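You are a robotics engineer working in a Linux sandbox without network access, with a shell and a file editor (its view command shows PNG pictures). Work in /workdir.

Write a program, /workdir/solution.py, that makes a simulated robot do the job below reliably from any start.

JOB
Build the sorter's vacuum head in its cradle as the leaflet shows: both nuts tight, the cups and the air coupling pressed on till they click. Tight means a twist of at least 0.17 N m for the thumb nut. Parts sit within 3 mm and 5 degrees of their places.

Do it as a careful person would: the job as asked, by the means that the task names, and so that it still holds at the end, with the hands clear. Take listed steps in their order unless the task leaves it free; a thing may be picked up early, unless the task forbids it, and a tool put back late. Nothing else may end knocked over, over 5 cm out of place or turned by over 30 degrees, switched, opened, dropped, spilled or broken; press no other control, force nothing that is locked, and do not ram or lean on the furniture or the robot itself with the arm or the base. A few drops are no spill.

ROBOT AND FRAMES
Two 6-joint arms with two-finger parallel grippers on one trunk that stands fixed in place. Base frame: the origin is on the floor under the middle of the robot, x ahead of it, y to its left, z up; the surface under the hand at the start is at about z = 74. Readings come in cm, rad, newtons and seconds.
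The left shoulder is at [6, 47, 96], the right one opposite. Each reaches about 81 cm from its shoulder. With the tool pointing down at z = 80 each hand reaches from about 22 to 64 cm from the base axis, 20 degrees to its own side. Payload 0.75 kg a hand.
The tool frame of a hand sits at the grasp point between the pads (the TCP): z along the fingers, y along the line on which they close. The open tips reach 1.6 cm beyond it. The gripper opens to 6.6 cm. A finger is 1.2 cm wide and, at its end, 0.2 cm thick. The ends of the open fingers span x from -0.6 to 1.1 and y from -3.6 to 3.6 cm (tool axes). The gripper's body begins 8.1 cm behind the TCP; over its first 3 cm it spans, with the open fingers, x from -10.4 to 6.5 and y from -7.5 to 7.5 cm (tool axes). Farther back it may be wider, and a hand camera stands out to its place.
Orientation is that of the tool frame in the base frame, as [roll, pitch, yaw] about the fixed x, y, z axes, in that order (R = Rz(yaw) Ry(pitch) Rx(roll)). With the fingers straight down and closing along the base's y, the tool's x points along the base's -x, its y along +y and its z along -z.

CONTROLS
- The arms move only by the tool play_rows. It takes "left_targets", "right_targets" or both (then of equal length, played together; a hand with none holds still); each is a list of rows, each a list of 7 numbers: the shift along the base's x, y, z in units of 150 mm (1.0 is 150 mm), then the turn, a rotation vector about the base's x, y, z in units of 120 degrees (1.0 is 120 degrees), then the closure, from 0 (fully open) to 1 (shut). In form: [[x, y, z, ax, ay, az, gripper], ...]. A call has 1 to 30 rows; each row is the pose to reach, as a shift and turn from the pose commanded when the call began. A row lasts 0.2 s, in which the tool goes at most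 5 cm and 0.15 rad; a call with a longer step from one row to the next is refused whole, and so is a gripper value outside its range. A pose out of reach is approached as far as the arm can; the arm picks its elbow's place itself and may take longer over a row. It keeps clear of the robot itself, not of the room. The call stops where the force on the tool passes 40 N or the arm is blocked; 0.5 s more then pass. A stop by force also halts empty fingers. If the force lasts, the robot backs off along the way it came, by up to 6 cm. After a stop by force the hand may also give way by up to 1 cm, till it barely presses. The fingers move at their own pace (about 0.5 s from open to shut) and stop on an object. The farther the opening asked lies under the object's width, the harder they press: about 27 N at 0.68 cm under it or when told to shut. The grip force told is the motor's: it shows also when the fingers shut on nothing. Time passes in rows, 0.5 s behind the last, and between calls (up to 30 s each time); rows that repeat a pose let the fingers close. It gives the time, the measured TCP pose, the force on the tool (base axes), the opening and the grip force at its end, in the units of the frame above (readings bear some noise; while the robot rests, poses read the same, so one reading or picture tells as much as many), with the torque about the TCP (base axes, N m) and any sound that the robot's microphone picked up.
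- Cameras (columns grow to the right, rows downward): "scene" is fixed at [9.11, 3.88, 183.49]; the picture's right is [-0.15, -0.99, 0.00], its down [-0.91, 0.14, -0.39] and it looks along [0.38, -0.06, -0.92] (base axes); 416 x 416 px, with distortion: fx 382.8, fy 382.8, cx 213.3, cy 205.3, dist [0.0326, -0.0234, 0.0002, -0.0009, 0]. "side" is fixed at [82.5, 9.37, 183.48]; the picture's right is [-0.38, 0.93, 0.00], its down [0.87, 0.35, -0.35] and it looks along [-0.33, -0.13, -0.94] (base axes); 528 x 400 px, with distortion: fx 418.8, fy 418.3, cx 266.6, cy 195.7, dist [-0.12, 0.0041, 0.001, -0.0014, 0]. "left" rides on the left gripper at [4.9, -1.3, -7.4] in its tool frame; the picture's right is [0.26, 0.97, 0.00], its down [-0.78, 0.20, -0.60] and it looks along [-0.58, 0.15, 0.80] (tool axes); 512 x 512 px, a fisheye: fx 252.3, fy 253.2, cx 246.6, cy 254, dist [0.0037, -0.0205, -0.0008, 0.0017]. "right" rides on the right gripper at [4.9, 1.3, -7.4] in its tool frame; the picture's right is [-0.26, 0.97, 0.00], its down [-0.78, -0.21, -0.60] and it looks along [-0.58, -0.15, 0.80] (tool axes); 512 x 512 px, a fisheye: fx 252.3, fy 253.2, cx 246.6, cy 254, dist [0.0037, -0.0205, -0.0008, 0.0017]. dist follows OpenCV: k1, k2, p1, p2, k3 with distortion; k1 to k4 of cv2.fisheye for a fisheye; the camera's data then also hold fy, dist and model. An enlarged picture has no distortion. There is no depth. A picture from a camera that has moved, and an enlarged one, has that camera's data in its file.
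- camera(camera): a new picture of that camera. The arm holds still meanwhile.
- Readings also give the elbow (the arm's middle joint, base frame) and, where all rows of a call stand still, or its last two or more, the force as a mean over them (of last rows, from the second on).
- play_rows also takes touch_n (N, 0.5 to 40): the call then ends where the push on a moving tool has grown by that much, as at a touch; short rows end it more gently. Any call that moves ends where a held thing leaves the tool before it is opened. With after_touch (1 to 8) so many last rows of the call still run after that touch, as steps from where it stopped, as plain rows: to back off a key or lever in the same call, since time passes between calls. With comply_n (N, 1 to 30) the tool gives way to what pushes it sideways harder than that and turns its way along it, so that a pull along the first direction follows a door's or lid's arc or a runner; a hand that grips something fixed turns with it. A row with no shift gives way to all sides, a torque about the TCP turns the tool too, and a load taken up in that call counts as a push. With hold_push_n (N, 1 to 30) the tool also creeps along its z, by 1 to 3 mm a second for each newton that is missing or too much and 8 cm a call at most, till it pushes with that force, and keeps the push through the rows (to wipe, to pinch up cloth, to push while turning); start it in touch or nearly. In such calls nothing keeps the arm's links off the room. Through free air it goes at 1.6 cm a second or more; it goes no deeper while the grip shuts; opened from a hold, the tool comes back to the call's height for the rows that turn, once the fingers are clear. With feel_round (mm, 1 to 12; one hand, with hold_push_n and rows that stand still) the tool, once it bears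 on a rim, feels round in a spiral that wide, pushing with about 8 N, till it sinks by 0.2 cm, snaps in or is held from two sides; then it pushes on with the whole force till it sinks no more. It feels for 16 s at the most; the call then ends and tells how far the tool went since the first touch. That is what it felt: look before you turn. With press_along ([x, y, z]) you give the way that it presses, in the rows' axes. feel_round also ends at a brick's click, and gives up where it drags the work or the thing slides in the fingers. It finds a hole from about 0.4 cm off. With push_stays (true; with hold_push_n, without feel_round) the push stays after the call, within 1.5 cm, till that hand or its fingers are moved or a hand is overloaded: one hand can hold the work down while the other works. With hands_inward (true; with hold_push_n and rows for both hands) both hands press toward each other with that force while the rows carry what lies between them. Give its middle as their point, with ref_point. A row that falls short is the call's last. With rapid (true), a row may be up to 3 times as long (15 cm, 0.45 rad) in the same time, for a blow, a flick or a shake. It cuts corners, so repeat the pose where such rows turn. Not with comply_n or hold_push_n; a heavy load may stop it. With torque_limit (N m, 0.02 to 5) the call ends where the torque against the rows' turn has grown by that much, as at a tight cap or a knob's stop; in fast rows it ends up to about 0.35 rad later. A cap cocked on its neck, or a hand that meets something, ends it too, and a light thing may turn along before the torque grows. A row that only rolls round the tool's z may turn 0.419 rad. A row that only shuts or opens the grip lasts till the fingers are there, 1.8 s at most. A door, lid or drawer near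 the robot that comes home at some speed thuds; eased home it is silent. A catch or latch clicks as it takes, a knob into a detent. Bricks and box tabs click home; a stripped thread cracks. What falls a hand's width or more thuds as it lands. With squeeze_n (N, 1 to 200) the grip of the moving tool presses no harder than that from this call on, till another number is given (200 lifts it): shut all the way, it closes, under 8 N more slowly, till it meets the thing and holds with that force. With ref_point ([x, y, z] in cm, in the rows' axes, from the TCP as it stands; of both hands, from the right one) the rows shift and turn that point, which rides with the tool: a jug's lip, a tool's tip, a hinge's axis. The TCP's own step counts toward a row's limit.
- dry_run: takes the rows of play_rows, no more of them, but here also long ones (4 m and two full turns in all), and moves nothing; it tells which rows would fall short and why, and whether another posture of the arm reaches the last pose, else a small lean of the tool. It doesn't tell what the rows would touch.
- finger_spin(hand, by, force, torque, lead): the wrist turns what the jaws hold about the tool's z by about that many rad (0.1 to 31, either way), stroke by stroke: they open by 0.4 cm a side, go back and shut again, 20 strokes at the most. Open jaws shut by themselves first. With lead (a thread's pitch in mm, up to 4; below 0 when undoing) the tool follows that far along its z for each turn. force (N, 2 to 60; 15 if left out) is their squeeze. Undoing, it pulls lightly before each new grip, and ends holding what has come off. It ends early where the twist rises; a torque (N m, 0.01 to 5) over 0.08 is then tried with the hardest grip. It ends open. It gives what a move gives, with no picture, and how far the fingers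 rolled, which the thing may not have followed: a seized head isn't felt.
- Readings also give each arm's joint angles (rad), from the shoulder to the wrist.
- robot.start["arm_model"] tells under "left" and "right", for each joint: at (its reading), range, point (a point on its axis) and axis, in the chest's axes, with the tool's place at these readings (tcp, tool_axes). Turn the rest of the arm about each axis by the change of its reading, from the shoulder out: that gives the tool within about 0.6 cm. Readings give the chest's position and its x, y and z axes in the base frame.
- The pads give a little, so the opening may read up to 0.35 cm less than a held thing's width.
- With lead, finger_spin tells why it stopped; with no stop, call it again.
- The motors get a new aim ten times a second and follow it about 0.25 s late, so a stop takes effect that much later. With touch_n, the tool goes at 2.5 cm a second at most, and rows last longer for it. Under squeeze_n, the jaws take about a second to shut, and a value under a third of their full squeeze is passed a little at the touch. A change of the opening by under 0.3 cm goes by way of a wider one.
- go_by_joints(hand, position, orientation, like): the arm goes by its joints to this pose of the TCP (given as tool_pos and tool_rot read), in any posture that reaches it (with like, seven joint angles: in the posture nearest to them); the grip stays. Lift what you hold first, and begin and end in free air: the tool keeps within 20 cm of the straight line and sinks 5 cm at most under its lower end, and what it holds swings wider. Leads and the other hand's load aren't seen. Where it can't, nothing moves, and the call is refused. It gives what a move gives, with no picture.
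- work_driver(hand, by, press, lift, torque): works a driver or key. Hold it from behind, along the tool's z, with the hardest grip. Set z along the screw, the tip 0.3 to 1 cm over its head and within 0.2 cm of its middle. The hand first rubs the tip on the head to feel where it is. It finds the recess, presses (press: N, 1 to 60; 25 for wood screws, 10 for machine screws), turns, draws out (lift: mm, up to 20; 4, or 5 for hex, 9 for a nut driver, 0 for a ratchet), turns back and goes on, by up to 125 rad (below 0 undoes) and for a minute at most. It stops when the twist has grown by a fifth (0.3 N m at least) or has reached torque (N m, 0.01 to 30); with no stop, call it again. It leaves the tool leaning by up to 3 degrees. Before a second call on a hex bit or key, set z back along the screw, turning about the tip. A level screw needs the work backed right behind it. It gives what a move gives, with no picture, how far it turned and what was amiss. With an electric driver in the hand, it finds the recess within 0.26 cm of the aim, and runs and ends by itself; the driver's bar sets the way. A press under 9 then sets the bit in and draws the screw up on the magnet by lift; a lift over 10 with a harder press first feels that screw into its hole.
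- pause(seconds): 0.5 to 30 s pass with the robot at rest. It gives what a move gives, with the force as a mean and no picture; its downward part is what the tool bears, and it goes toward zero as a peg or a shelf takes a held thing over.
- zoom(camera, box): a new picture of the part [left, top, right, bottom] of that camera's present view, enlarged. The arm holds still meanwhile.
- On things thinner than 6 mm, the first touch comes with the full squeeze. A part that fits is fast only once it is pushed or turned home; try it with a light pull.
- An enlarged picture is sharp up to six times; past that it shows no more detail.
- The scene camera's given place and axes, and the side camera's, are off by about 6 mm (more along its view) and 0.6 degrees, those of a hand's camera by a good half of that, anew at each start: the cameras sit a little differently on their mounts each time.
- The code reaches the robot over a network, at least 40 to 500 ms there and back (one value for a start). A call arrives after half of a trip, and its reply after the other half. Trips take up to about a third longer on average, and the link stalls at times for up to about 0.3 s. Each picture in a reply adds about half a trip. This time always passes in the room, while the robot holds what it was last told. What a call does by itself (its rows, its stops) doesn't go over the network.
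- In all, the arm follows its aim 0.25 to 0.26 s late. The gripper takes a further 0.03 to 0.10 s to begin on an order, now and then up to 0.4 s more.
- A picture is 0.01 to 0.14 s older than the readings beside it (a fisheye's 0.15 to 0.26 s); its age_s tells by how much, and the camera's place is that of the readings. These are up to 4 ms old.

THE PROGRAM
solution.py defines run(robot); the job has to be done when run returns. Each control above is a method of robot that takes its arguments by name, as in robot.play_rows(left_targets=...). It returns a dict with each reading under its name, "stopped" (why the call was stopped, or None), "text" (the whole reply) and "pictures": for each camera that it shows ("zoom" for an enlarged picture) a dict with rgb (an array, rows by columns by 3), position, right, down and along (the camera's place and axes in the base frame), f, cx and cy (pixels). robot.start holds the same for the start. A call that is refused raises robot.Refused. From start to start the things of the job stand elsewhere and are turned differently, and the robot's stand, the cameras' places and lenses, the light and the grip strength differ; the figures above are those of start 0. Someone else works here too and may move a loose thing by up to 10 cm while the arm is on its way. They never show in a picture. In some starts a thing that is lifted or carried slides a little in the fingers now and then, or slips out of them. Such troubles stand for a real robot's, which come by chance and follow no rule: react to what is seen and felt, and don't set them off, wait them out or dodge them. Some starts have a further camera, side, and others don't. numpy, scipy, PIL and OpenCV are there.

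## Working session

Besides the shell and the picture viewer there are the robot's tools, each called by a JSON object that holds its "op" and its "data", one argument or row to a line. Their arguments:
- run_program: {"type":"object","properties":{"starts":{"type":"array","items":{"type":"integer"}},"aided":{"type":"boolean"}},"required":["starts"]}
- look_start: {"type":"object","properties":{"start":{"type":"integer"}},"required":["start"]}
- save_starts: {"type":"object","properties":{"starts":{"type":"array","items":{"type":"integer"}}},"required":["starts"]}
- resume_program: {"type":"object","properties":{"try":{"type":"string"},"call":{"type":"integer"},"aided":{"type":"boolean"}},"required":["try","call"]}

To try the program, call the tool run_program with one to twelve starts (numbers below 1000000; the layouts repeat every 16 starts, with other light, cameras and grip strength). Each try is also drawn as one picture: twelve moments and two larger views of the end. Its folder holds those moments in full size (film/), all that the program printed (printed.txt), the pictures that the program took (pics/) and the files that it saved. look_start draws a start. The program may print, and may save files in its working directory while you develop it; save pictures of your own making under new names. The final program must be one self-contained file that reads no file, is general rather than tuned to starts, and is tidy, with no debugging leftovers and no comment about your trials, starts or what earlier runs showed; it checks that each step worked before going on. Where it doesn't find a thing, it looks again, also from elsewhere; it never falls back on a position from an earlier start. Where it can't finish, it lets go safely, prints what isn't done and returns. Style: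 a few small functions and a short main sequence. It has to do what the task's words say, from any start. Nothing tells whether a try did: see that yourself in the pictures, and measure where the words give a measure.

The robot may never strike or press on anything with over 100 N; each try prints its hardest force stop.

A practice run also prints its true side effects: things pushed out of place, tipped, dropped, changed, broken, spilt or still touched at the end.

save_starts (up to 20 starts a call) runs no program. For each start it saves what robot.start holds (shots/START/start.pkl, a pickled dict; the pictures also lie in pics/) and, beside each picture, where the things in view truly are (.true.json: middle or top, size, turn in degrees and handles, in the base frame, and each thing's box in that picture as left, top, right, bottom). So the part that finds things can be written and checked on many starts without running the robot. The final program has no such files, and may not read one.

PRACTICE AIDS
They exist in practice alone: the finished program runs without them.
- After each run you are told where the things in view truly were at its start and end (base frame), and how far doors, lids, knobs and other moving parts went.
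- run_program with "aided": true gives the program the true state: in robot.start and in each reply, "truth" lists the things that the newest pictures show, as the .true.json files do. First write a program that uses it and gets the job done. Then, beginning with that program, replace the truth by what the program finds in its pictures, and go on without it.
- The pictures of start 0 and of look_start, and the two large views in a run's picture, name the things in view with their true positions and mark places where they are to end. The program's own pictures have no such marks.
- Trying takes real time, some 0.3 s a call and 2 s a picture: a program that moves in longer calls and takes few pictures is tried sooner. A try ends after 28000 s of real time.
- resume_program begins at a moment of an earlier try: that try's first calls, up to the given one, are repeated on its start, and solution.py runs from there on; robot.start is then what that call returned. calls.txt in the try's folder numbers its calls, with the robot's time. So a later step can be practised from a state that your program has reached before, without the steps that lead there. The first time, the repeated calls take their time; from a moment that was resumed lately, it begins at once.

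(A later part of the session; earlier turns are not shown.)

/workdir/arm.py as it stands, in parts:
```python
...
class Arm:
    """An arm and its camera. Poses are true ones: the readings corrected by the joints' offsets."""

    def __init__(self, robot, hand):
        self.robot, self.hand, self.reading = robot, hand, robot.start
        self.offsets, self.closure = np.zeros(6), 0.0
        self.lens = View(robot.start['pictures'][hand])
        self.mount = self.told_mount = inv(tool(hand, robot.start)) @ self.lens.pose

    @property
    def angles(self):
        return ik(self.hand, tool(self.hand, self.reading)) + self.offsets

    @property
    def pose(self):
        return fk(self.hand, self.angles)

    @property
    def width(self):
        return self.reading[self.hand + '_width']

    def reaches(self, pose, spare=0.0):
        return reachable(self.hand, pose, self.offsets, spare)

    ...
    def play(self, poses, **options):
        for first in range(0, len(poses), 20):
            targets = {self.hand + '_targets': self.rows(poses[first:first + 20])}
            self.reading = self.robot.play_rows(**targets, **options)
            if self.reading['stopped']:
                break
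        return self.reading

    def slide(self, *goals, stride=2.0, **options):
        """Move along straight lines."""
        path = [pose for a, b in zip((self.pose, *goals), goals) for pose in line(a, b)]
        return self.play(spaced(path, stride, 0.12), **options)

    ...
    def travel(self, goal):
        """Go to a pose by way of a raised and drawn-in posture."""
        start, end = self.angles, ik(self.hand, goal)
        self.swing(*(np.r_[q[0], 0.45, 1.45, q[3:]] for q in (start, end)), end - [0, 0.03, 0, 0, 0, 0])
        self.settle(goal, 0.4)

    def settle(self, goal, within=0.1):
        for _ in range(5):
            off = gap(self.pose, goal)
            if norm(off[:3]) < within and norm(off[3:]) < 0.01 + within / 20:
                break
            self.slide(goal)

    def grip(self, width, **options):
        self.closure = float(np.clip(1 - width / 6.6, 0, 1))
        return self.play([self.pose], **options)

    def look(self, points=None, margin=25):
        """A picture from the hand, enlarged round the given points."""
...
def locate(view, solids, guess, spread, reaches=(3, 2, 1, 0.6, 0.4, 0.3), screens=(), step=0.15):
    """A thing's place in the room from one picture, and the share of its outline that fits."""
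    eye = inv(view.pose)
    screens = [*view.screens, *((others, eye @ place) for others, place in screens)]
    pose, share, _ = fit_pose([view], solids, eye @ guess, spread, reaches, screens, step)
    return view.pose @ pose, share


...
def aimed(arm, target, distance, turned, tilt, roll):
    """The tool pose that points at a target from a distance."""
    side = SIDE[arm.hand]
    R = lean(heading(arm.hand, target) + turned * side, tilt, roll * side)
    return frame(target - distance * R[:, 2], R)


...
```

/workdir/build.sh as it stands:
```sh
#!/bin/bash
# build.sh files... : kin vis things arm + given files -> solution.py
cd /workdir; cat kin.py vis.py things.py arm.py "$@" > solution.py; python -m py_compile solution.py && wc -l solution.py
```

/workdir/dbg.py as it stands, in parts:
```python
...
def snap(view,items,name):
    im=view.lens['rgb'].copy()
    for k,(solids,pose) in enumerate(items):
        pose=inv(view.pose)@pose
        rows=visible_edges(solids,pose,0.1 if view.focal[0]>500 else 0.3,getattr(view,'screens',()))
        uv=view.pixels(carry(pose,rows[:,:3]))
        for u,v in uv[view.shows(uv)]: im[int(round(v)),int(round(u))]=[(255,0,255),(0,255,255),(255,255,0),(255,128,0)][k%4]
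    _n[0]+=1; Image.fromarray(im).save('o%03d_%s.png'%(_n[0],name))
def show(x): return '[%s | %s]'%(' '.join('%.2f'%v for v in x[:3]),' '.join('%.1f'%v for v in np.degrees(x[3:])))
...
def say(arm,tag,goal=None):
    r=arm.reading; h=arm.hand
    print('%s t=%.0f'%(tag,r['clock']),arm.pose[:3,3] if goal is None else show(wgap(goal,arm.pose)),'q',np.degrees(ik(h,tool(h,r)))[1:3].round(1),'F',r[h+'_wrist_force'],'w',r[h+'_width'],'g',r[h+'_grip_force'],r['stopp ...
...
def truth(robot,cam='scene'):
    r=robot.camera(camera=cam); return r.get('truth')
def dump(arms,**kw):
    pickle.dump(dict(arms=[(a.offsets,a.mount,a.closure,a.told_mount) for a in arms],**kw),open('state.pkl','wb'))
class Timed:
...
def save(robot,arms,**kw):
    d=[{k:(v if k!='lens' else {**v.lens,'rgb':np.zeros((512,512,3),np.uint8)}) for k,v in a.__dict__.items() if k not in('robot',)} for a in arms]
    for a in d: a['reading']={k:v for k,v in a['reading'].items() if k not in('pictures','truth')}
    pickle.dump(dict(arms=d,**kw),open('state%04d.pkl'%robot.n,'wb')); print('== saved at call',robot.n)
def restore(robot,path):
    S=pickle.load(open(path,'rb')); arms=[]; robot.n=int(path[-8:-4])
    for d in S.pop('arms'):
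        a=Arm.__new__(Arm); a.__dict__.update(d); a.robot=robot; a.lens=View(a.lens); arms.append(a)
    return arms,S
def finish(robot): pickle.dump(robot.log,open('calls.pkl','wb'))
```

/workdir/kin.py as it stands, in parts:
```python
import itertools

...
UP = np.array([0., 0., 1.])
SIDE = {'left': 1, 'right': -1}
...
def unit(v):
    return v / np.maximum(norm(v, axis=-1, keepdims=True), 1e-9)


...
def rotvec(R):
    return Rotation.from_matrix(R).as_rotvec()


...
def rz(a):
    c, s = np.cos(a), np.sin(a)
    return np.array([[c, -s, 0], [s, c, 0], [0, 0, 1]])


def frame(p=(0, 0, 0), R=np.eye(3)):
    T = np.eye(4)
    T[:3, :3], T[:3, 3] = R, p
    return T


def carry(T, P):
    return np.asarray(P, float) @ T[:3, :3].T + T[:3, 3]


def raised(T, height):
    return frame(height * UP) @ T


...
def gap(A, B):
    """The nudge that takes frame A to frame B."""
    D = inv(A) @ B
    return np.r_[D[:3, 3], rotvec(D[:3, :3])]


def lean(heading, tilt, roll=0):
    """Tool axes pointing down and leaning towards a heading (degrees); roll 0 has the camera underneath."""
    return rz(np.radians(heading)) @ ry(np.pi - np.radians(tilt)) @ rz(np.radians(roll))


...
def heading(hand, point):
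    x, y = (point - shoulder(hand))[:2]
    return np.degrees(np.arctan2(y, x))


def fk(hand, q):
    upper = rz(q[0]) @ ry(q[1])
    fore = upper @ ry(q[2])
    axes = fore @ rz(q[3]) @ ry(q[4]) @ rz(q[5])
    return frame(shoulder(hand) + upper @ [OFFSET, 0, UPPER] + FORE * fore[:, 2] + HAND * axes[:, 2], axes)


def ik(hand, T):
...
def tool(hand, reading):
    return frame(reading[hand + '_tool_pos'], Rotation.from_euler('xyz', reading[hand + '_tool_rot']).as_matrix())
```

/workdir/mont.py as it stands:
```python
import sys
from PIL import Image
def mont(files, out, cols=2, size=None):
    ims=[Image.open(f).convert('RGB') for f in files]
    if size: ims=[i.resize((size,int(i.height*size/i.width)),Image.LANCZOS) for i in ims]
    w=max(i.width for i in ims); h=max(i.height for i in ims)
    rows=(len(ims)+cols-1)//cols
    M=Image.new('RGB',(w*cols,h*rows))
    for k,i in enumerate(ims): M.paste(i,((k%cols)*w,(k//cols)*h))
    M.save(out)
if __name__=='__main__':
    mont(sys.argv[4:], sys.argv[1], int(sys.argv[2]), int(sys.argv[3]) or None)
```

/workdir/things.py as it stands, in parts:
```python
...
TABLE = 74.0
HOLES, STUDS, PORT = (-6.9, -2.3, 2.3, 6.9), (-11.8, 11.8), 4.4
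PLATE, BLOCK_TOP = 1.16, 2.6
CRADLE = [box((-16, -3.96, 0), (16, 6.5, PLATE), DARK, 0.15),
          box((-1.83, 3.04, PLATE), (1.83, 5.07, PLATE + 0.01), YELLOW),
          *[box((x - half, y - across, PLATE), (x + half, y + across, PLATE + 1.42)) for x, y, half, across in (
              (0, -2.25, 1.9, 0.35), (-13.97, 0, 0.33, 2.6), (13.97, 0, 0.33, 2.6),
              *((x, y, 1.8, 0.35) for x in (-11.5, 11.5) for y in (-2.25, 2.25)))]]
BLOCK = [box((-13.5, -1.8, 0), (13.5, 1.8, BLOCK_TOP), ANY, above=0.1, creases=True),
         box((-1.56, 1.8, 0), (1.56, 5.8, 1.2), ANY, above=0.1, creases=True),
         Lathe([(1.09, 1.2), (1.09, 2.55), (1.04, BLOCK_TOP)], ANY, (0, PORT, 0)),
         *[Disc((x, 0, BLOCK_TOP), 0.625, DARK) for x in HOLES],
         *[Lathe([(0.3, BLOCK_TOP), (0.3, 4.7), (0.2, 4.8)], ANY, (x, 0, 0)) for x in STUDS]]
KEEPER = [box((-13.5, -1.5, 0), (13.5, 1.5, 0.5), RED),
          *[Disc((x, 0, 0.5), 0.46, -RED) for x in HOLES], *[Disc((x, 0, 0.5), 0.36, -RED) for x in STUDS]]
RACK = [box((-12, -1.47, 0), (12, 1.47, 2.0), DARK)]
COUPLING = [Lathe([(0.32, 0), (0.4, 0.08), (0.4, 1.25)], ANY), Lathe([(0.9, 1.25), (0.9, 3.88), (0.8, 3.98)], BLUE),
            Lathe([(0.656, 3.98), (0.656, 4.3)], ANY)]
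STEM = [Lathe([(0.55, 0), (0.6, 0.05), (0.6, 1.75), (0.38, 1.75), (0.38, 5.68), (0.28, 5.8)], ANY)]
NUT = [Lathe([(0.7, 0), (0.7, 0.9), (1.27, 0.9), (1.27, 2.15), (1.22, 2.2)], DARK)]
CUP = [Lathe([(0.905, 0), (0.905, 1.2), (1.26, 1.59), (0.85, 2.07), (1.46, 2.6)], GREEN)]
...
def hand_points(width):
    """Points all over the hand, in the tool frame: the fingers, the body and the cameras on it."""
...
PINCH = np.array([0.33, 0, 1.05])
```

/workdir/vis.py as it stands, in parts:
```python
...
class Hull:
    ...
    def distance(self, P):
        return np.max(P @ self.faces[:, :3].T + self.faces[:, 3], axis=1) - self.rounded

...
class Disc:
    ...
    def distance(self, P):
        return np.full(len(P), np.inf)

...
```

```bash
cd /workdir && cat >> things.py <<'E'

Kind = collections.namedtuple('Kind', 'name solids width pinch')
KINDS = {kind.name: kind for kind in (
    Kind('cradle', CRADLE, 0, 0), Kind('rack', RACK, 0, 0), Kind('block', BLOCK, 3.6, 2.2), Kind('keeper', KEEPER, 3.0, 0.3),
    Kind('coupling', COUPLING, 1.8, 2.8), Kind('stem', STEM, 0.76, 3.8), Kind('nut', NUT, 2.5, 1.65), Kind('cup', CUP, 2.9, 1.8))}


class Thing:
    def __init__(self, name, pose):
        self.name, self.solids, self.width, self.pinch = KINDS[name]
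        self.pose = pose

    @property
    def at(self):
        return self.pose[:3, 3]


def clearance(points, things):
    """The smallest distance from the points to any of the things."""
    near = [thing for thing in things if norm(points - thing.at, axis=1).min() < 20]
    return min([9, *(solid.distance(P).min() for thing in near for P in [carry(inv(thing.pose), points)] for solid in thing.solids)])


def gripped(at, R):
    """The tool pose with the middle of the pads at a point."""
    return frame(at, R) @ frame(-PINCH)
E
sed -i 's/^import itertools/import collections\nimport itertools/' kin.py
python - <<'E'
s=open('/workdir/arm.py').read()
s=s.replace('''    def grip(self''','''    def lower(self, goal, push=8.0):
        """Come down to a pose from above, in ever shorter steps; gives the height left where something is met."""
        for _ in range(10):
            height = self.pose[2, 3] - goal[2, 3]
            if height < 0.12 or self.force[2] > push:
                break
            self.slide(raised(goal, 0.4 * height if height > 0.8 else 0), stride=1.5)
        return self.pose[2, 3] - goal[2, 3]

    def grip(self''').replace('''    def reaches(self''','''    @property
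    def force(self):
        return np.array(self.reading[self.hand + '_wrist_force'])

    def reaches(self''')
s=s.replace('''        self.settle(goal, 0.4)
''','''        self.slide(goal)
''')
open('/workdir/arm.py','w').write(s)
s=open('/workdir/dbg.py').read()
s=s.replace("    pickle.dump(dict(arms=d,**kw)","    if 'things' in kw: kw['things']=[(t.name,t.pose) for t in kw['things']]\n    pickle.dump(dict(arms=d,**kw)").replace("    return arms,S","    if 'things' in S: S['things']=[Thing(*t) for t in S['things']]\n    return arms,S")
open('/workdir/dbg.py','w').write(s)
E
cat > job0.py <<'E'


def best_hold(arm, at, tilt, roll, width, things, lift, spare):
    """The roomiest tool pose that pinches an upright thing at a point with a given lean, and its merit."""
    points, best = hand_points(width), (-np.inf, None)
    for turned in range(-180, 180, 10):
        pose = gripped(at, lean(heading(arm.hand, at) + turned, tilt, roll))
        if arm.reaches(pose, spare) and arm.reaches(raised(pose, lift)):
            P = carry(pose, points)
            room = min(clearance(P, things), P[:, 2].min() - TABLE + 0.5, 1.2)
            best = max(best, (room - 0.002 * abs(turned), pose), key=lambda option: option[0])
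    return best


def plan(arm, part, seat, things, rolls=(0,)):
    others, options = [thing for thing in things if thing is not part], []
    for tilt, roll in itertools.product(range(0, 56, 3), rolls):
        put = best_hold(arm, seat[:3, 3] + part.pinch * UP, tilt, roll, part.width + 0.8, others, 4, 0.04)
        if put[0] > 0:
            take = best_hold(arm, part.at + part.pinch * UP, tilt, roll, part.width + 1.4, others, 4, 0.0)
            options.append((min(put[0], take[0]) - 0.01 * tilt, take[1], put[1], tilt))
    return max(options, key=lambda option: option[0])


def facing(pose, at):
    """An upright frame at a point, with y along the line on which the fingers close."""
    y = unit(pose[:3, 1] * [1, 1, 0])
    return frame(at, np.column_stack([np.cross(y, UP), y, UP]))


def bounds(part, pose):
    return carry(pose, list(itertools.product((-1, 1), (-1, 1), (0, part.solids[-1].profile[-1, 1]))))


def screens(things, *but):
    return [(thing.solids, thing.pose) for thing in things if thing not in but]


def take(arm, part, pose, things):
    part.pose = facing(pose, part.at)
    held = inv(pose) @ part.pose
    arm.closure = 1 - (part.width + 1.6) / 6.6
    arm.travel(raised(pose, 5))
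    view = arm.look(bounds(part, part.pose))
    old = part.pose
    part.pose, share = locate(view, part.solids, part.pose, [0.6, 0.6, 0.02, 0.002, 0.002, 0.001], screens=screens(things, part), step=0.08)
    print('take', part.name, 'share %.2f' % share, show(gap(old, part.pose))); snap(view, [(part.solids, part.pose)], 'take')
    pose = facing(pose, part.at) @ inv(held)
    arm.lower(pose); say(arm, 'down', pose)
    before = arm.pose
    arm.grip(0); say(arm, 'shut', pose)
    held = inv(before) @ part.pose
    arm.slide(raised(pose, 5))
    return held


def see_held(arm, part, held, view):
    pose, share = locate(view, part.solids, arm.pose @ held, [0.25, 0.1, 0.2, 0.02, 0.06, 0.001], step=0.08)
    print('held', 'share %.2f' % share, show(gap(held, inv(arm.pose) @ pose)))
    part.pose = pose
    return inv(arm.pose) @ pose
E
cat > x4.py <<'E'
def observe(other, part, pose, block):
    view=other.look(np.vstack([bounds(part,pose),bounds(part,raised(pose,-2))]),margin=10)
    b,sb=locate(view,BLOCK,block.pose,[.3,.3,.1,.002,.002,.003])
    p,sp=locate(view,part.solids,b@inv(block.pose)@pose,[.3,.3,.2,.05,.05,.001],step=.08,screens=[(BLOCK,b)])
    snap(view,[(BLOCK,b),(part.solids,p)],'obs'); return block.pose@inv(b)@p,sb,sp
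def run(robot):
    robot=Timed(robot)
    arms,S=restore(robot,'/workdir/runs/009_start0/state0074.pkl'); left,right=arms
    cr=S['cradle']; off=cr[:3,3]-[57,0,74]; Y=rz(-np.pi/2)
    block=Thing('block',raised(cr,PLATE)@frame((.04,.01,0)))
    things=[Thing('cradle',cr),block,Thing('rack',frame(off+(63,-32,74),Y))]+[Thing(n,frame(off+p)) for n,p in [('coupling',(43,-30,74))]+[('stem',(63,-23-4.5*i,74.4)) for i in range(4)]+[('cup',(*p,74)) for p in((42.6,-8.8),(48.9,-31.8),(57.4,-23.7),(68.4,-46.1))]+[('nut',(50.8,10,74)),('nut',(72.1,-34.2,74))]]
    left.closure=0; left.travel(aimed(left,carry(cr,(0,1,4)),14,0,48,0))
    try:
      for part,at,depth in ((things[3],(0,PORT,2.6-1.25),1.25),(things[4],(-2.3,0,.8),1.8),(things[5],(6.9,0,.8),1.8)):
        seat=block.pose@frame(at)
        merit,T,G,tilt=plan(right,part,seat,things); print(part.name,'merit %.2f tilt'%merit,tilt,np.degrees(ik('right',T)).round(),np.degrees(ik('right',G)).round())
        held=take(right,part,T,things)
        save(robot,arms,things=things,held=held,G=G)
        right.travel(raised(G,depth+3.5)); right.lower(raised(G,depth+1)); say(right,'hover',raised(G,depth+1))
        view=right.look(np.vstack([bounds(part,right.pose@held),bounds(part,seat)]),margin=60)
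        held=see_held(right,part,held,view)
        b,sh=locate(view,BLOCK,block.pose,[.3,.3,.1,.002,.002,.003],screens=screens(things,block,things[0])); print('block %.2f'%sh,show(gap(block.pose,b))); snap(view,[(BLOCK,b),(part.solids,part.pose)],'hover')
        seat=facing(G,carry(b,at))
        p,sb,sp=observe(left,part,part.pose,Thing('block',b)); print('observer %.2f %.2f'%(sb,sp),show(gap(part.pose,p)))
        G=seat@inv(held)
        right.lower(raised(G,depth+.25)); say(right,'near',raised(G,depth))
        r=right.play([right.pose]*3,hold_push_n=12,feel_round=3,press_along=[0,0,-1]); say(right,'felt',G)
        view=right.look(np.vstack([bounds(part,right.pose@held),bounds(part,seat)]),margin=60); see_held(right,part,held,view); print('vs seat',show(gap(seat,part.pose))); snap(view,[(BLOCK,b),(part.solids,part.pose)],'felt')
        observe(left,part,part.pose,Thing('block',b))
        right.slide(right.pose@frame()); 
        right.grip(part.width+.8); say(right,'open',G); right.slide(raised(G,6))
        part.pose=seat
    finally: finish(robot)
    print([(t['name'],t['centre'],t['tilt']) for t in truth(robot,'side')])
E
./build.sh dbg.py job0.py x4.py
```

```text
742 solution.py
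```

{"op": "resume_program", "data": {
  "try": "runs/009_start0",
  "call": 74,
  "aided": true
}}

```text
start 0: the program ran to its end; ended at 252 s after 74 calls; force stops 1, the hardest at 40 N; side effects: none; picture: runs/011_start0/film.png
truly, at the start (base frame, cm): manifold block middle [41.1, 28.8, 76.4], turned -159.0 degrees; brass stem middle [63.0, -23.0, 77.3], turned -90.0 degrees; brass stem middle [63.0, -27.5, 77.3], turned -90.0 degrees; brass stem middle [63.0, -32.0, 77.3], turned -90.0 degrees; brass stem middle [63.0, -36.5, 77.3], turned -90.0 degrees; keeper plate middle [63.0, 33.0, 75.8], turned -90.0 degrees; suction cup middle [48.9, -31.8, 75.3], turned -180.0 degrees; suction cup middle [42.6, -8.8, 75.3], turned -57.0 degrees; suction cup middle [68.4, -46.1, 75.3], turned 12.0 degrees; suction cup middle [57.4, -23.7, 75.3], turned 107.0 degrees; thumb nut middle [72.1, -34.2, 75.1], turned 6.0 degrees; thumb nut middle [50.8, 10.0, 75.1], turned 170.0 degrees; air coupling middle [43.0, -30.0, 76.1], turned 42.0 degrees
truly, at the end (base frame, cm): manifold block middle [59.0, -0.1, 77.6], turned -90.0 degrees; brass stem middle [57.0, 2.2, 78.9], turned -36.0 degrees; brass stem middle [57.0, -7.0, 78.9], turned -43.0 degrees; brass stem middle [63.0, -32.0, 77.3], turned -90.0 degrees; brass stem middle [63.0, -36.5, 77.3], turned -90.0 degrees; keeper plate middle [63.0, 33.0, 75.8], turned -90.0 degrees; suction cup middle [48.9, -31.8, 75.3], turned -180.0 degrees; suction cup middle [42.6, -8.8, 75.3], turned -57.0 degrees; suction cup middle [68.4, -46.1, 75.3], turned 12.0 degrees; suction cup middle [57.4, -23.7, 75.3], turned 107.0 degrees; thumb nut middle [72.1, -34.2, 75.1], turned 6.0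 degrees; thumb nut middle [50.8, 10.0, 75.1], turned 170.0 degrees; air coupling middle [61.4, -0.1, 78.8], turned 97.0 degrees; leaflet middle [84.3, 0.7, 87.3], turned -81.0 degrees
ps so far: 1, the hardest at 40 N
felt t=200 [0.44 0.30 0.80 | 1.2 -0.5 0.4] q [65.6 34.7] F [1.2, 2.7, 1.4] w 0.68 g 26.9 stopped in row 3 (right hand): it sank and bears again, or is held from two sides; the commanded pose is now the measured one the right tool went since the first touch: [0.21, 0.01, -0.85] / stops so far: 1, the hardest at 40 N / stopped in row 3 (right hand): it sank and bears again, or is held from two sides; the commanded pose is now the measured one
held share 0.69 [-0.10 -0.11 0.41 | -1.0 1.4 -0.0]
vs seat [0.51 -0.16 1.21 | -0.5 0.2 0.4]
open t=203 [0.47 0.28 0.97 | 1.1 -0.4 0.4] q [65.6 34.3] F [3.3, 3.0, 0.6] w 1.57 g 0.0  stops so far: 1, the hardest at 40 N
stem merit 0.97 tilt 18 [21. 51. 62. -9. 50. 27.] [38. 62. 38. -0. 62.  0.]
take stem share 0.81 [0.24 0.03 0.01 | -0.0 -0.0 -0.0]
down t=214 [-0.09 -0.15 -0.19 | -0.1 0.5 0.0] q [51.8 61.3] F [-7.8, -4.3, 1.9] w 2.37 g 0.1  stops so far: 1, the hardest at 40 N
shut t=215 [-0.00 -0.04 -0.18 | -0.1 0.1 -0.2] q [51.8 61.3] F [-5.7, -2.6, 2.7] w 0.66 g 26.6  stops so far: 1, the hardest at 40 N
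== saved at call 133
hover t=226 [0.06 0.10 0.03 | 0.1 -0.1 0.0] q [60.5 35.3] F [1.3, 0.3, 1.8] w 0.66 g 26.7  stops so far: 1, the hardest at 40 N
held share 0.97 [-0.03 -0.09 0.04 | 0.5 -0.3 0.0]
block 0.93 [-0.06 0.03 0.08 | 0.1 0.0 -0.1]
observer 0.90 0.66 [-0.12 -0.04 0.02 | -1.2 4.8 0.0]
near t=228 [-0.14 -0.21 0.23 | 0.0 0.4 -0.0] q [61.1 35.6] F [-10.8, -8.8, 0.7] w 0.66 g 27.4  stops so far: 1, the hardest at 40 N
felt t=247 [0.04 -0.01 -0.27 | 1.0 -1.2 -0.5] q [61.3 40.1] F [-6.5, -4.6, 9.9] w 0.68 g 27.1  the right tool went since the first touch: [-0.11, -0.09, -0.25] / stops so far: 1, the hardest at 40 N
held share 0.38 [-0.03 0.02 -0.07 | -1.1 2.0 0.0]
vs seat [0.12 -0.01 -0.34 | -1.0 0.4 -0.6]
open t=250 [-0.29 -0.07 -1.06 | 0.5 -0.3 -0.3] q [62. 40.] F [-8.5, -6.0, 4.1] w 1.57 g 0.1  stops so far: 1, the hardest at 40 N
[('manifold block', [59.0, -0.1, 77.6], 0), ('brass stem', [57.0, 2.2, 78.9], 0), ('brass stem', [57.0, -7.0, 78.9], 0), ('brass stem', [63.0, -32.0, 77.3], 0), ('brass stem', [63.0, -36.5, 77.3], 0), ('keeper plate', [63.0, 33.0, 75.8], 0), ('suction cup', [48.9, -31.8, 75.3], 0), ('suction cup', [42.6, -8.8, 75.3], 0), ('suction cup', [68.4, -46.1, 75.3], 0), ('suction cup', [57.4, -23.7, 75.3], 0), ('thumb nut', [72.1, -34.2, 75.1], 0), ('thumb nut', [50.8, 10.0, 75.1], 0), ('air coupling', [61.4, -0.1, 78.8], 0), ('leaflet', [84.3, 0.7, 87.3], 0)]
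```

```bash
cd /workdir; cat runs/011*/printed.txt | head -40 | cut -c1-330
```

```text
coupling merit 0.34 tilt 45 [ 42.  28. 129. -97.  37. 147.] [40. 64. 44.  0. 27. -0.]
take coupling share 0.86 [0.18 0.08 -0.00 | 0.0 0.0 0.0]
down t=146 [0.07 0.01 -0.07 | 0.1 0.2 -0.2] q [ 28.6 128.4] F [-2.4, -3.0, 3.4] w 3.4 g 0.1  
shut t=147 [0.14 0.02 -0.01 | 0.0 -0.1 -0.1] q [ 28.7 128.4] F [-1.3, -2.1, 2.6] w 1.66 g 27.1  
== saved at call 86
hover t=158 [-0.12 -0.09 0.12 | -0.5 0.5 0.1] q [61.8 43.7] F [-7.3, -6.6, 1.4] w 1.66 g 26.7  
held share 0.87 [0.18 0.00 -0.14 | -0.1 -1.0 -0.0]
block 0.86 [-0.01 -0.06 0.09 | 0.0 0.0 -0.0]
observer 0.92 0.63 [-0.25 -0.26 0.05 | -1.9 0.6 0.0]
near t=161 [0.08 0.04 0.34 | 0.1 -0.1 0.3] q [63.1 42.3] F [-10.8, -8.3, 2.2] w 1.66 g 27.1  
felt t=164 [0.39 0.25 -0.15 | 0.4 -0.5 0.5] q [65.8 40.4] F [-6.8, -6.2, 3.5] w 1.66 g 27.0 stopped in row 3 (right hand): it sank and bears again, or is held from two sides; the commanded pose is now the measured one the right tool went since the first touch: [0.17, 0.15, -0.08] / heard: snap / stopped in row 3 (right hand): it
held share 0.54 [-0.03 0.02 -0.03 | -0.4 -1.6 0.0]
vs seat [0.48 -0.03 -0.18 | -0.4 -2.2 0.5]
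open t=168 [0.34 0.30 -0.13 | 0.4 -0.3 0.7] q [65.9 40.2] F [-1.0, 0.1, -0.2] w 2.56 g 0.1  
stem merit 0.80 tilt 36 [ 28.  47.  77. -33.  26.  51.] [44. 65. 37.  0. 42. -0.]
take stem share 0.96 [0.19 0.04 0.01 | -0.0 -0.0 -0.0]
down t=182 [-0.03 0.03 -0.07 | -0.2 -0.2 0.1] q [47.1 76.9] F [0.8, 0.2, 0.7] w 2.35 g 0.0  
shut t=183 [-0.07 0.00 -0.12 | -0.2 -0.2 0.1] q [47.1 77.1] F [2.6, 1.7, 3.3] w 0.66 g 26.9  
== saved at call 110
hover t=191 [-0.12 -0.04 -0.06 | -0.0 -0.0 0.3] q [62.2 37.6] F [-2.7, -2.8, 0.2] w 0.68 g 27.1  stops so far: 1, the hardest at 40 N
held share 0.95 [0.02 0.10 -0.07 | 0.0 -0.5 -0.0]
block 0.89 [-0.12 -0.02 0.09 | 0.0 0.0 -0.2]
observer 0.81 0.70 [-0.13 -0.04 0.06 | -2.1 4.2 0.0]
near t=196 [0.08 0.10 0.23 | 0.0 -0.2 0.1] q [64.  35.1] F [-9.4, -10.6, 0.5] w 0.68 g 26.8  stops so far: 1, the hardest at 40 N
felt t=200 [0.44 0.30 0.80 | 1.2 -0.5 0.4] q [65.6 34.7] F [1.2, 2.7, 1.4] w 0.68 g 26.9 stopped in row 3 (right hand): it sank and bears again, or is held from two sides; the commanded pose is now the measured one the right tool went since the first touch: [0.21, 0.01, -0.85] / stops so far: 1, the hardest at 40 N / stopped in 
held share 0.69 [-0.10 -0.11 0.41 | -1.0 1.4 -0.0]
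vs seat [0.51 -0.16 1.21 | -0.5 0.2 0.4]
open t=203 [0.47 0.28 0.97 | 1.1 -0.4 0.4] q [65.6 34.3] F [3.3, 3.0, 0.6] w 1.57 g 0.0  stops so far: 1, the hardest at 40 N
stem merit 0.97 tilt 18 [21. 51. 62. -9. 50. 27.] [38. 62. 38. -0. 62.  0.]
take stem share 0.81 [0.24 0.03 0.01 | -0.0 -0.0 -0.0]
down t=214 [-0.09 -0.15 -0.19 | -0.1 0.5 0.0] q [51.8 61.3] F [-7.8, -4.3, 1.9] w 2.37 g 0.1  stops so far: 1, the hardest at 40 N
shut t=215 [-0.00 -0.04 -0.18 | -0.1 0.1 -0.2] q [51.8 61.3] F [-5.7, -2.6, 2.7] w 0.66 g 26.6  stops so far: 1, the hardest at 40 N
== saved at call 133
hover t=226 [0.06 0.10 0.03 | 0.1 -0.1 0.0] q [60.5 35.3] F [1.3, 0.3, 1.8] w 0.66 g 26.7  stops so far: 1, the hardest at 40 N
held share 0.97 [-0.03 -0.09 0.04 | 0.5 -0.3 0.0]
block 0.93 [-0.06 0.03 0.08 | 0.1 0.0 -0.1]
observer 0.90 0.66 [-0.12 -0.04 0.02 | -1.2 4.8 0.0]
near t=228 [-0.14 -0.21 0.23 | 0.0 0.4 -0.0] q [61.1 35.6] F [-10.8, -8.8, 0.7] w 0.66 g 27.4  stops so far: 1, the hardest at 40 N
felt t=247 [0.04 -0.01 -0.27 | 1.0 -1.2 -0.5] q [61.3 40.1] F [-6.5, -4.6, 9.9] w 0.68 g 27.1  the right tool went since the first touch: [-0.11, -0.09, -0.25] / stops so far: 1, the hardest at 40 N
held share 0.38 [-0.03 0.02 -0.07 | -1.1 2.0 0.0]
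```

```bash
cd /workdir; python - <<'E'
import pickle
L=pickle.load(open('runs/011_start0/calls.pkl','rb'))
for n,k,kw,r in L:
    if 109<=n<=114: print(n,k,len(kw.get('right_targets',[])),r.get('clock'),r.get('right_tool_pos'),r.get('right_joint angles'),r.get('right_wrist_force'),r['stopped'])
print([r for n,k,kw,r in L if 'snap' in r['text']][0])
E
P=runs/011_start0; python mont.py pics/a.png 5 400 $P/o0*.png
```

```text
109 play_rows 1 182.6 [62.75, -23.35, 78.93] [0.476, 0.822, 0.0, 1.346, -0.585, 0.475, 0.848] [2.6, 1.7, 3.3] None
110 play_rows 4 184.1 [61.99, -23.42, 79.28] [0.476, 0.813, 0.0, 1.319, -0.459, 0.559, 0.723] [24.0, 11.7, -20.6] None
111 play_rows 16 185.3 [62.01, -23.38, 79.35] [0.475, 0.812, 0.0, 1.318, -0.45, 0.56, 0.717] [1.2, 0.9, -2.8] stopped in row 3 (right hand): the force on the tool passed its limit at 40 N (the readings are from after the stop); the commanded pose is now the measured one
112 play_rows 15 189.0 [57.14, 1.71, 85.84] [0.759, 1.084, 0.0, 0.574, 0.012, 0.876, -0.051] [-8.9, -8.9, 0.4] None
113 play_rows 3 190.3 [56.84, 1.64, 83.93] [0.761, 1.086, 0.0, 0.632, 0.014, 0.817, -0.052] [5.0, 4.5, -0.7] None
114 play_rows 2 191.4 [56.74, 1.71, 83.29] [0.764, 1.086, 0.0, 0.656, 0.007, 0.791, -0.049] [-2.7, -2.8, 0.2] None
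{'stopped': 'stopped in row 3 (right hand): it sank and bears again, or is held from two sides; the commanded pose is now the measured one', 'text': "clock: 164.1\nleft_tool_pos: [50.97, 8.2, 86.72]\nleft_tool_rot: [-2.998, 0.799, 2.623]\nleft_wrist_force: [-2.7, 1.0, -0.2]\nleft_mean force: [-0.59, 0.7, 1.19]\nleft_moment: [-0.11, -0.17, -0.02]\nleft_width: 6.57\nleft_grip_force: 0.0\nleft_joint angles: [0.71, 0.553, 0.0, 1.656, 0.033, 0.124, 0.099]\nleft_elbow: [21.8, 33.39, 118.4]\nright_tool_pos: [61.4, -0.41, 80.01]\nright_tool_rot: [-3.11, 0.76, -2.386]\nright_wrist_force: [-6.8, -6.2, 3.5]\nright_mean force: [-7.25, -6.59, 5.84]\nright_moment: [0.07, -0.3, -0.02]\nright_width: 1.66\nright_grip_force: 27.0\nright_joint angles: [0.696, 1.15, 0.0, 0.703, 0.019, 0.531, -0.059]\nright_elbow: [28.91, -27.9, 102.79]\nright joints allow a turn about the tool's z of: [3.142, -2.967]\nthe right tool went since the first touch: [0.17, 0.15, -0.08]\nchest position: [-0.02, -0.02, 95.99]\nchest axes: [[1.0, 0.0, 0.0002], [0.0, 1.0, 0.0001], [-0.0002, -0.0001, 1.0]]\nheard: snap\nstopped in row 3 (right hand): it sank and bears again, or is held from two sides; the commanded pose is now the measured one", 'clock': 164.1, 'left_tool_pos': [50.97, 8.2, 86.72], 'left_tool_rot': [-2.998, 0.799, 2.623], 'left_wrist_force': [-2.7, 1.0, -0.2], 'left_mean force': [-0.59, 0.7, 1.19], 'left_moment': [-0.11, -0.17, -0.02], 'left_width': 6.57, 'left_grip_force': 0.0, 'left_joint angles': [0.71, 0.553, 0.0, 1.656, 0.033, 0.124, 0.099], 'left_elbow': [21.8, 33.39, 118.4], 'right_tool_pos': [61.4, -0.41, 80.01], 'right_tool_rot': [-3.11, 0.76, -2.386], 'right_wrist_force': [-6.8, -6.2, 3.5], 'right_mean force': [-7.25, -6.59, 5.84], 'right_moment': [0.07, -0.3, -0.02], 'right_width': 1.66, 'right_grip_force':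 27.0, 'right_joint angles': [0.696, 1.15, 0.0, 0.703, 0.019, 0.531, -0.059], 'right_elbow': [28.91, -27.9, 102.79], "right joints allow a turn about the tool's z of": [3.142, -2.967], 'the right tool went since the first touch': [0.17, 0.15, -0.08], 'chest position': [-0.02, -0.02, 95.99], 'chest axes': [[1.0, 0.0, 0.0002], [0.0, 1.0, 0.0001], [-0.0002, -0.0001, 1.0]], 'heard': 'snap', 'stopped in row 3 (right hand)': 'it sank and bears again, or is held from two sides; the commanded pose is now the measured one'}
```

View /workdir/pics/a.png

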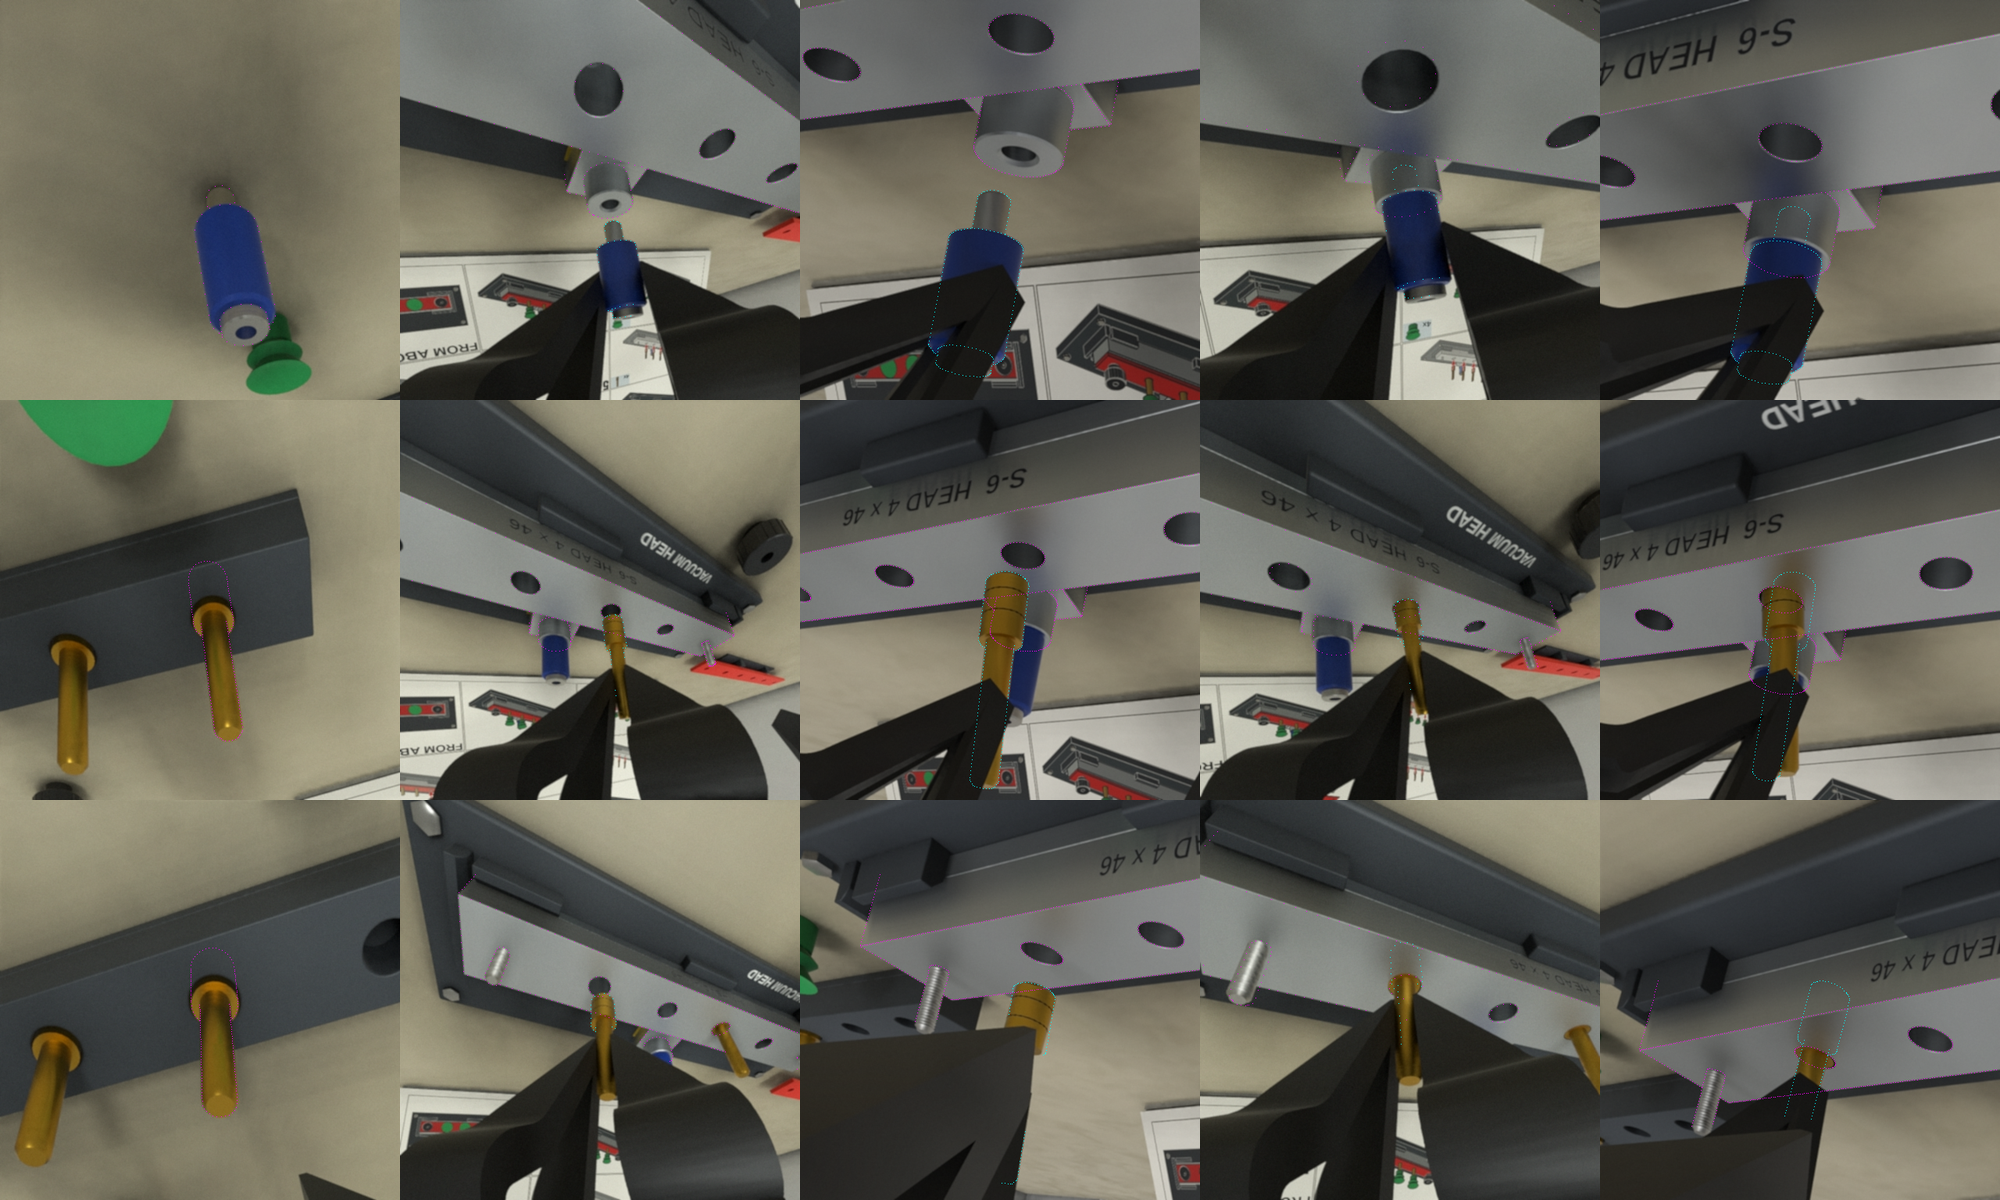

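```bash
cd /workdir && cat > t6.py <<'E'
exec(open('dev.py').read())
import matplotlib; 
E
python -c "import matplotlib" 2>&1; cat > t6.py <<'E'
exec(open('dev.py').read())
def jac(h,q):
    T=fk(h,q); out=[]
    for d in np.eye(6)*1e-5:
        U=fk(h,q+d); out.append(np.r_[(U[:3,3]-T[:3,3])/100,rotvec(U[:3,:3]@T[:3,:3].T)]*1e5)
    return np.array(out).T
D=[]
for r in sorted(glob.glob('runs/007*')):
    m=pickle.load(open(r+'/moves.pkl','rb')); prev={}
    for x in m:
        h=x['h']; q=ik(h,tool(h,x['read'])); tau=-jac(h,q).T@np.r_[x['read'][h+'_wrist_force'],x['read'][h+'_moment']]
        if h in prev: D.append((r,h,q,x['cmd']-q,tau,x['cmd']-prev[h]))
        prev[h]=x['cmd']
for r in sorted(glob.glob('runs/007*')):
  for h in SIDE:
    S=[d for d in D if d[0]==r and d[1]==h]; tau=np.array([d[4] for d in S]); dc=np.array([d[5] for d in S])
    print(r[-7:],h,' '.join('j%d +%.2f(%.2f) %.2f(%.2f)'%(j,np.median(tau[dc[:,j]>.06,j]),np.std(tau[dc[:,j]>.06,j]),np.median(tau[dc[:,j]<-.06,j]),np.std(tau[dc[:,j]<-.06,j])) for j in range(6)))
S=[d for d in D if d[0].endswith('start0') and d[1]=='right']
for d in S[:30]: print(np.degrees(d[5]).round(0),'err',np.degrees(d[3]).round(2),'tau',d[4].round(2),'tau/k',np.degrees(d[4]/[43,265,227,10,37,10.4]).round(2))
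E
python t6.py
```

```text
Traceback (most recent call last):
  File "<string>", line 1, in <module>
    import matplotlib
ModuleNotFoundError: No module named 'matplotlib'
_start0 left j0 +0.03(0.36) 0.12(0.63) j1 +-0.39(0.71) -0.48(0.86) j2 +2.07(0.47) -1.95(0.75) j3 +0.00(0.13) 0.05(0.16) j4 +-1.12(1.39) 1.14(1.05) j5 +-0.02(0.02) 0.02(0.04)
_start0 right j0 +-0.18(0.45) -0.13(0.24) j1 +-0.13(0.73) -0.61(0.89) j2 +1.77(0.80) -1.26(0.90) j3 +-0.00(0.12) -0.01(0.14) j4 +0.03(1.02) 0.81(1.30) j5 +-0.00(0.03) 0.02(0.04)
start13 left j0 +-0.00(0.54) -0.09(0.32) j1 +-0.09(0.71) -0.63(0.72) j2 +1.70(0.55) -1.71(0.91) j3 +-0.00(0.10) -0.01(0.11) j4 +-0.51(1.18) 1.14(0.93) j5 +0.00(0.03) 0.01(0.04)
start13 right j0 +-0.10(0.45) -0.02(0.37) j1 +-0.24(0.91) -0.37(0.49) j2 +2.09(0.52) -1.93(0.67) j3 +0.00(0.10) -0.03(0.13) j4 +-1.26(0.98) 1.20(1.15) j5 +-0.02(0.04) 0.02(0.03)
_start5 left j0 +-0.07(0.47) -0.01(0.37) j1 +-0.48(0.89) -0.33(0.85) j2 +2.08(0.55) -2.07(0.59) j3 +-0.02(0.09) -0.00(0.15) j4 +-1.45(1.33) 0.82(1.05) j5 +-0.01(0.03) 0.02(0.04)
_start5 right j0 +-0.09(0.50) 0.08(0.36) j1 +-0.52(0.91) -0.39(1.11) j2 +2.63(0.71) -2.28(0.97) j3 +0.00(0.14) -0.00(0.14) j4 +-1.70(1.00) 1.01(1.49) j5 +-0.01(0.03) 0.02(0.04)
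_start9 left j0 +0.16(0.30) 0.08(0.39) j1 +-0.50(0.85) -0.47(0.53) j2 +1.83(0.66) -1.76(0.72) j3 +-0.01(0.13) -0.09(0.12) j4 +-0.97(0.96) 0.85(1.04) j5 +-0.02(0.03) 0.02(0.04)
_start9 right j0 +0.05(0.32) -0.00(0.25) j1 +-0.74(0.92) -0.12(0.86) j2 +1.99(0.93) -2.49(0.56) j3 +-0.01(0.09) 0.03(0.13) j4 +-0.19(1.45) 0.34(1.45) j5 +-0.02(0.03) 0.02(0.03)
[ 30.  30. -41.  -2.  -5.   6.] err [ 0.12  0.17 -0.88 -0.55  0.24  0.39] tau [-0.33 -0.6  -2.31 -0.18 -1.51  0.01] tau/k [-0.44 -0.13 -0.58 -1.06 -2.34  0.04]
[ 30.  43. -41.  -2.  -5.   6.] err [ 0.19  0.31 -1.54 -0.32  0.61  0.19] tau [ 0.04 -0.77 -2.28 -0.01 -2.06  0.03] tau/k [ 0.05 -0.17 -0.58 -0.08 -3.19  0.15]
[0. 0. 0. 0. 0. 0.] err [ 0.16  0.27 -1.46 -0.13  0.6   0.18] tau [-0.57 -0.64 -2.04 -0.22 -1.87 -0.  ] tau/k [-0.76 -0.14 -0.52 -1.24 -2.89 -0.01]
[ -9. -12.   9.   4.  -1.  -6.] err [ 0.12 -2.24  0.49 -0.14  0.17  0.05] tau [-0.03  0.51  2.6   0.01  2.29  0.01] tau/k [-0.04  0.11  0.66  0.05  3.55  0.07]
[-9.  2.  9.  4. -1. -6.] err [ 0.19 -0.24 -1.29 -0.19  0.85  0.01] tau [-0.22  0.47  1.73 -0.03  1.2   0.03] tau/k [-0.29  0.1   0.44 -0.19  1.85  0.15]
[0. 0. 0. 0. 0. 0.] err [ 0.21 -0.24 -1.38 -0.33  0.93  0.12] tau [ 0.17  0.74  1.73  0.05  1.05 -0.02] tau/k [ 0.23  0.16  0.44  0.3   1.63 -0.09]
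[  2. -15.  16. -16. -17.  11.] err [ 0.35 -1.87  0.15 -0.99  0.09  1.15] tau [ 0.19 -0.8   1.85  0.11  1.43 -0.01] tau/k [ 0.25 -0.17  0.47  0.61  2.21 -0.08]
[  2.  -1.  16. -16. -17.  11.] err [ 0.45 -1.51 -0.23 -1.07  0.76  1.14] tau [-0.04 -1.07  1.41  0.02  0.81 -0.07] tau/k [-0.06 -0.23  0.36  0.12  1.26 -0.39]
[0. 0. 0. 0. 0. 0.] err [ 0.42 -1.48 -0.28 -0.88  0.77  1.04] tau [-0.18 -0.75  1.81  0.06  1.02 -0.03] tau/k [-0.24 -0.16  0.46  0.36  1.58 -0.16]
[  2.  -3.  -7.  31.  -0. -40.] err [ 0.52 -1.34 -1.08 -2.18  0.26  2.4 ] tau [-0.7  -2.08 -0.59  0.01  0.1   0.08] tau/k [-0.93 -0.45 -0.15  0.05  0.16  0.44]
[  2.  11.  -7.  31.  -0. -40.] err [ 0.23 -0.12 -0.9  -1.64 -0.29  1.89] tau [-0.29  0.59 -1.26  0.17 -0.84  0.08] tau/k [-0.38  0.13 -0.32  0.95 -1.3   0.41]
[0. 0. 0. 0. 0. 0.] err [ 0.24 -0.15 -0.86 -1.92 -0.17  1.86] tau [-0.43  0.84 -0.92  0.11 -0.72  0.06] tau/k [-0.57  0.18 -0.23  0.61 -1.11  0.32]
[ -1.  -1. -17. -18.  29.  51.] err [-0.04 -1.63 -0.88 -0.34  0.67  0.21] tau [ 0.4  -1.9  -0.94  0.21  0.02  0.01] tau/k [ 0.54 -0.41 -0.24  1.22  0.03  0.08]
[ -1.  12. -17. -18.  29.  51.] err [-0.12  0.15 -1.02  0.16  0.79  0.  ] tau [-0.49 -1.36 -2.89 -0.23 -2.3  -0.01] tau/k [-0.65 -0.29 -0.73 -1.31 -3.56 -0.04]
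[0. 0. 0. 0. 0. 0.] err [-0.05  0.09 -0.88  0.15  0.71  0.08] tau [ 0.16 -1.12 -2.53 -0.01 -2.03 -0.02] tau/k [ 0.21 -0.24 -0.64 -0.07 -3.15 -0.11]
[  5. -13.  15. -19. -15.  20.] err [-0.1  -1.54  0.13 -0.   -0.4  -0.05] tau [-0.73  0.25  2.53  0.09  2.14 -0.01] tau/k [-0.97  0.05  0.64  0.52  3.31 -0.07]
[  5.   1.  15. -19. -15.  20.] err [ 0.07 -0.3  -0.44  0.31 -0.18 -0.21] tau [-0.36  1.22  1.77  0.34  0.74  0.01] tau/k [-0.48  0.26  0.45  1.97  1.14  0.04]
[0. 0. 0. 0. 0. 0.] err [ 0.05 -0.31 -0.47  0.47 -0.19 -0.25] tau [ 0.66 -0.09  0.68  0.21  0.34 -0.01] tau/k [ 0.88 -0.02  0.17  1.18  0.52 -0.07]
[ -9.  -4.  -5.  23.   5. -52.] err [-0.03 -1.58 -1.07  0.24  0.78 -0.33] tau [-0.19 -1.96 -0.92 -0.19  0.11 -0.01] tau/k [-0.25 -0.42 -0.23 -1.11  0.17 -0.03]
[ -9.   9.  -5.  23.   5. -52.] err [ 0.18 -0.05 -0.39 -0.49 -0.14  0.04] tau [-0.44 -0.25 -1.9  -0.01 -1.43  0.  ] tau/k [-0.58 -0.05 -0.48 -0.09 -2.21  0.01]
[0. 0. 0. 0. 0. 0.] err [ 0.17 -0.07 -0.38 -0.49 -0.13  0.03] tau [ 0.52 -0.32 -0.96  0.25 -0.63 -0.  ] tau/k [ 0.7  -0.07 -0.24  1.46 -0.98 -0.02]
[ 2. -7. -1. -4.  5. 21.] err [ 0.39 -2.25  0.46 -0.6   0.05  0.36] tau [-0.33 -1.08  0.29 -0.13  0.81  0.02] tau/k [-0.44 -0.23  0.07 -0.76  1.26  0.1 ]
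[ 2.  7. -1. -4.  5. 21.] err [ 0.26  0.57 -0.65 -0.09  0.59  0.29] tau [ 0.    0.77  0.56 -0.01  0.1   0.  ] tau/k [ 0.    0.17  0.14 -0.07  0.16  0.  ]
[0. 0. 0. 0. 0. 0.] err [ 0.26  0.55 -0.69 -0.06  0.58  0.27] tau [-0.46  1.36  0.94 -0.18  0.18  0.02] tau/k [-0.61  0.29  0.24 -1.05  0.28  0.1 ]
[ 10.  -7.   3. -14. -11.  18.] err [ 0.34 -1.22 -0.63 -0.26  0.35  0.45] tau [-1.08 -0.1   2.44 -0.12  2.    0.01] tau/k [-1.44 -0.02  0.62 -0.68  3.1   0.05]
[ 10.   6.   3. -14. -11.  18.] err [ 0.1   0.06  0.26 -0.11 -0.19  0.61] tau [ 0.3   1.27  0.82  0.22  0.02 -0.01] tau/k [ 0.4   0.27  0.21  1.24  0.04 -0.07]
[0. 0. 0. 0. 0. 0.] err [ 0.09  0.01  0.28 -0.03 -0.24  0.58] tau [ 0.02  1.25  0.91  0.16  0.13 -0.02] tau/k [ 0.03  0.27  0.23  0.91  0.2  -0.1 ]
[-13.  -7.  -1.  24.   2. -97.] err [ 0.46 -1.78 -0.46 -1.35 -0.15  1.08] tau [-0.17 -2.28 -1.24 -0.06 -0.05  0.02] tau/k [-0.23 -0.49 -0.31 -0.33 -0.07  0.11]
[-13.   7.  -1.  24.   2. -97.] err [ 0.24 -0.85  1.42 -0.12 -2.32 -0.21] tau [-0.36  0.5  -0.62  0.03 -0.67  0.03] tau/k [-0.48  0.11 -0.16  0.14 -1.03  0.15]
[0. 0. 0. 0. 0. 0.] err [ 0.25 -0.87  1.43 -0.14 -2.33 -0.14] tau [-0.62  0.01 -0.8  -0.04 -0.64  0.04] tau/k [-0.82  0.   -0.2  -0.23 -0.99  0.19]
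```

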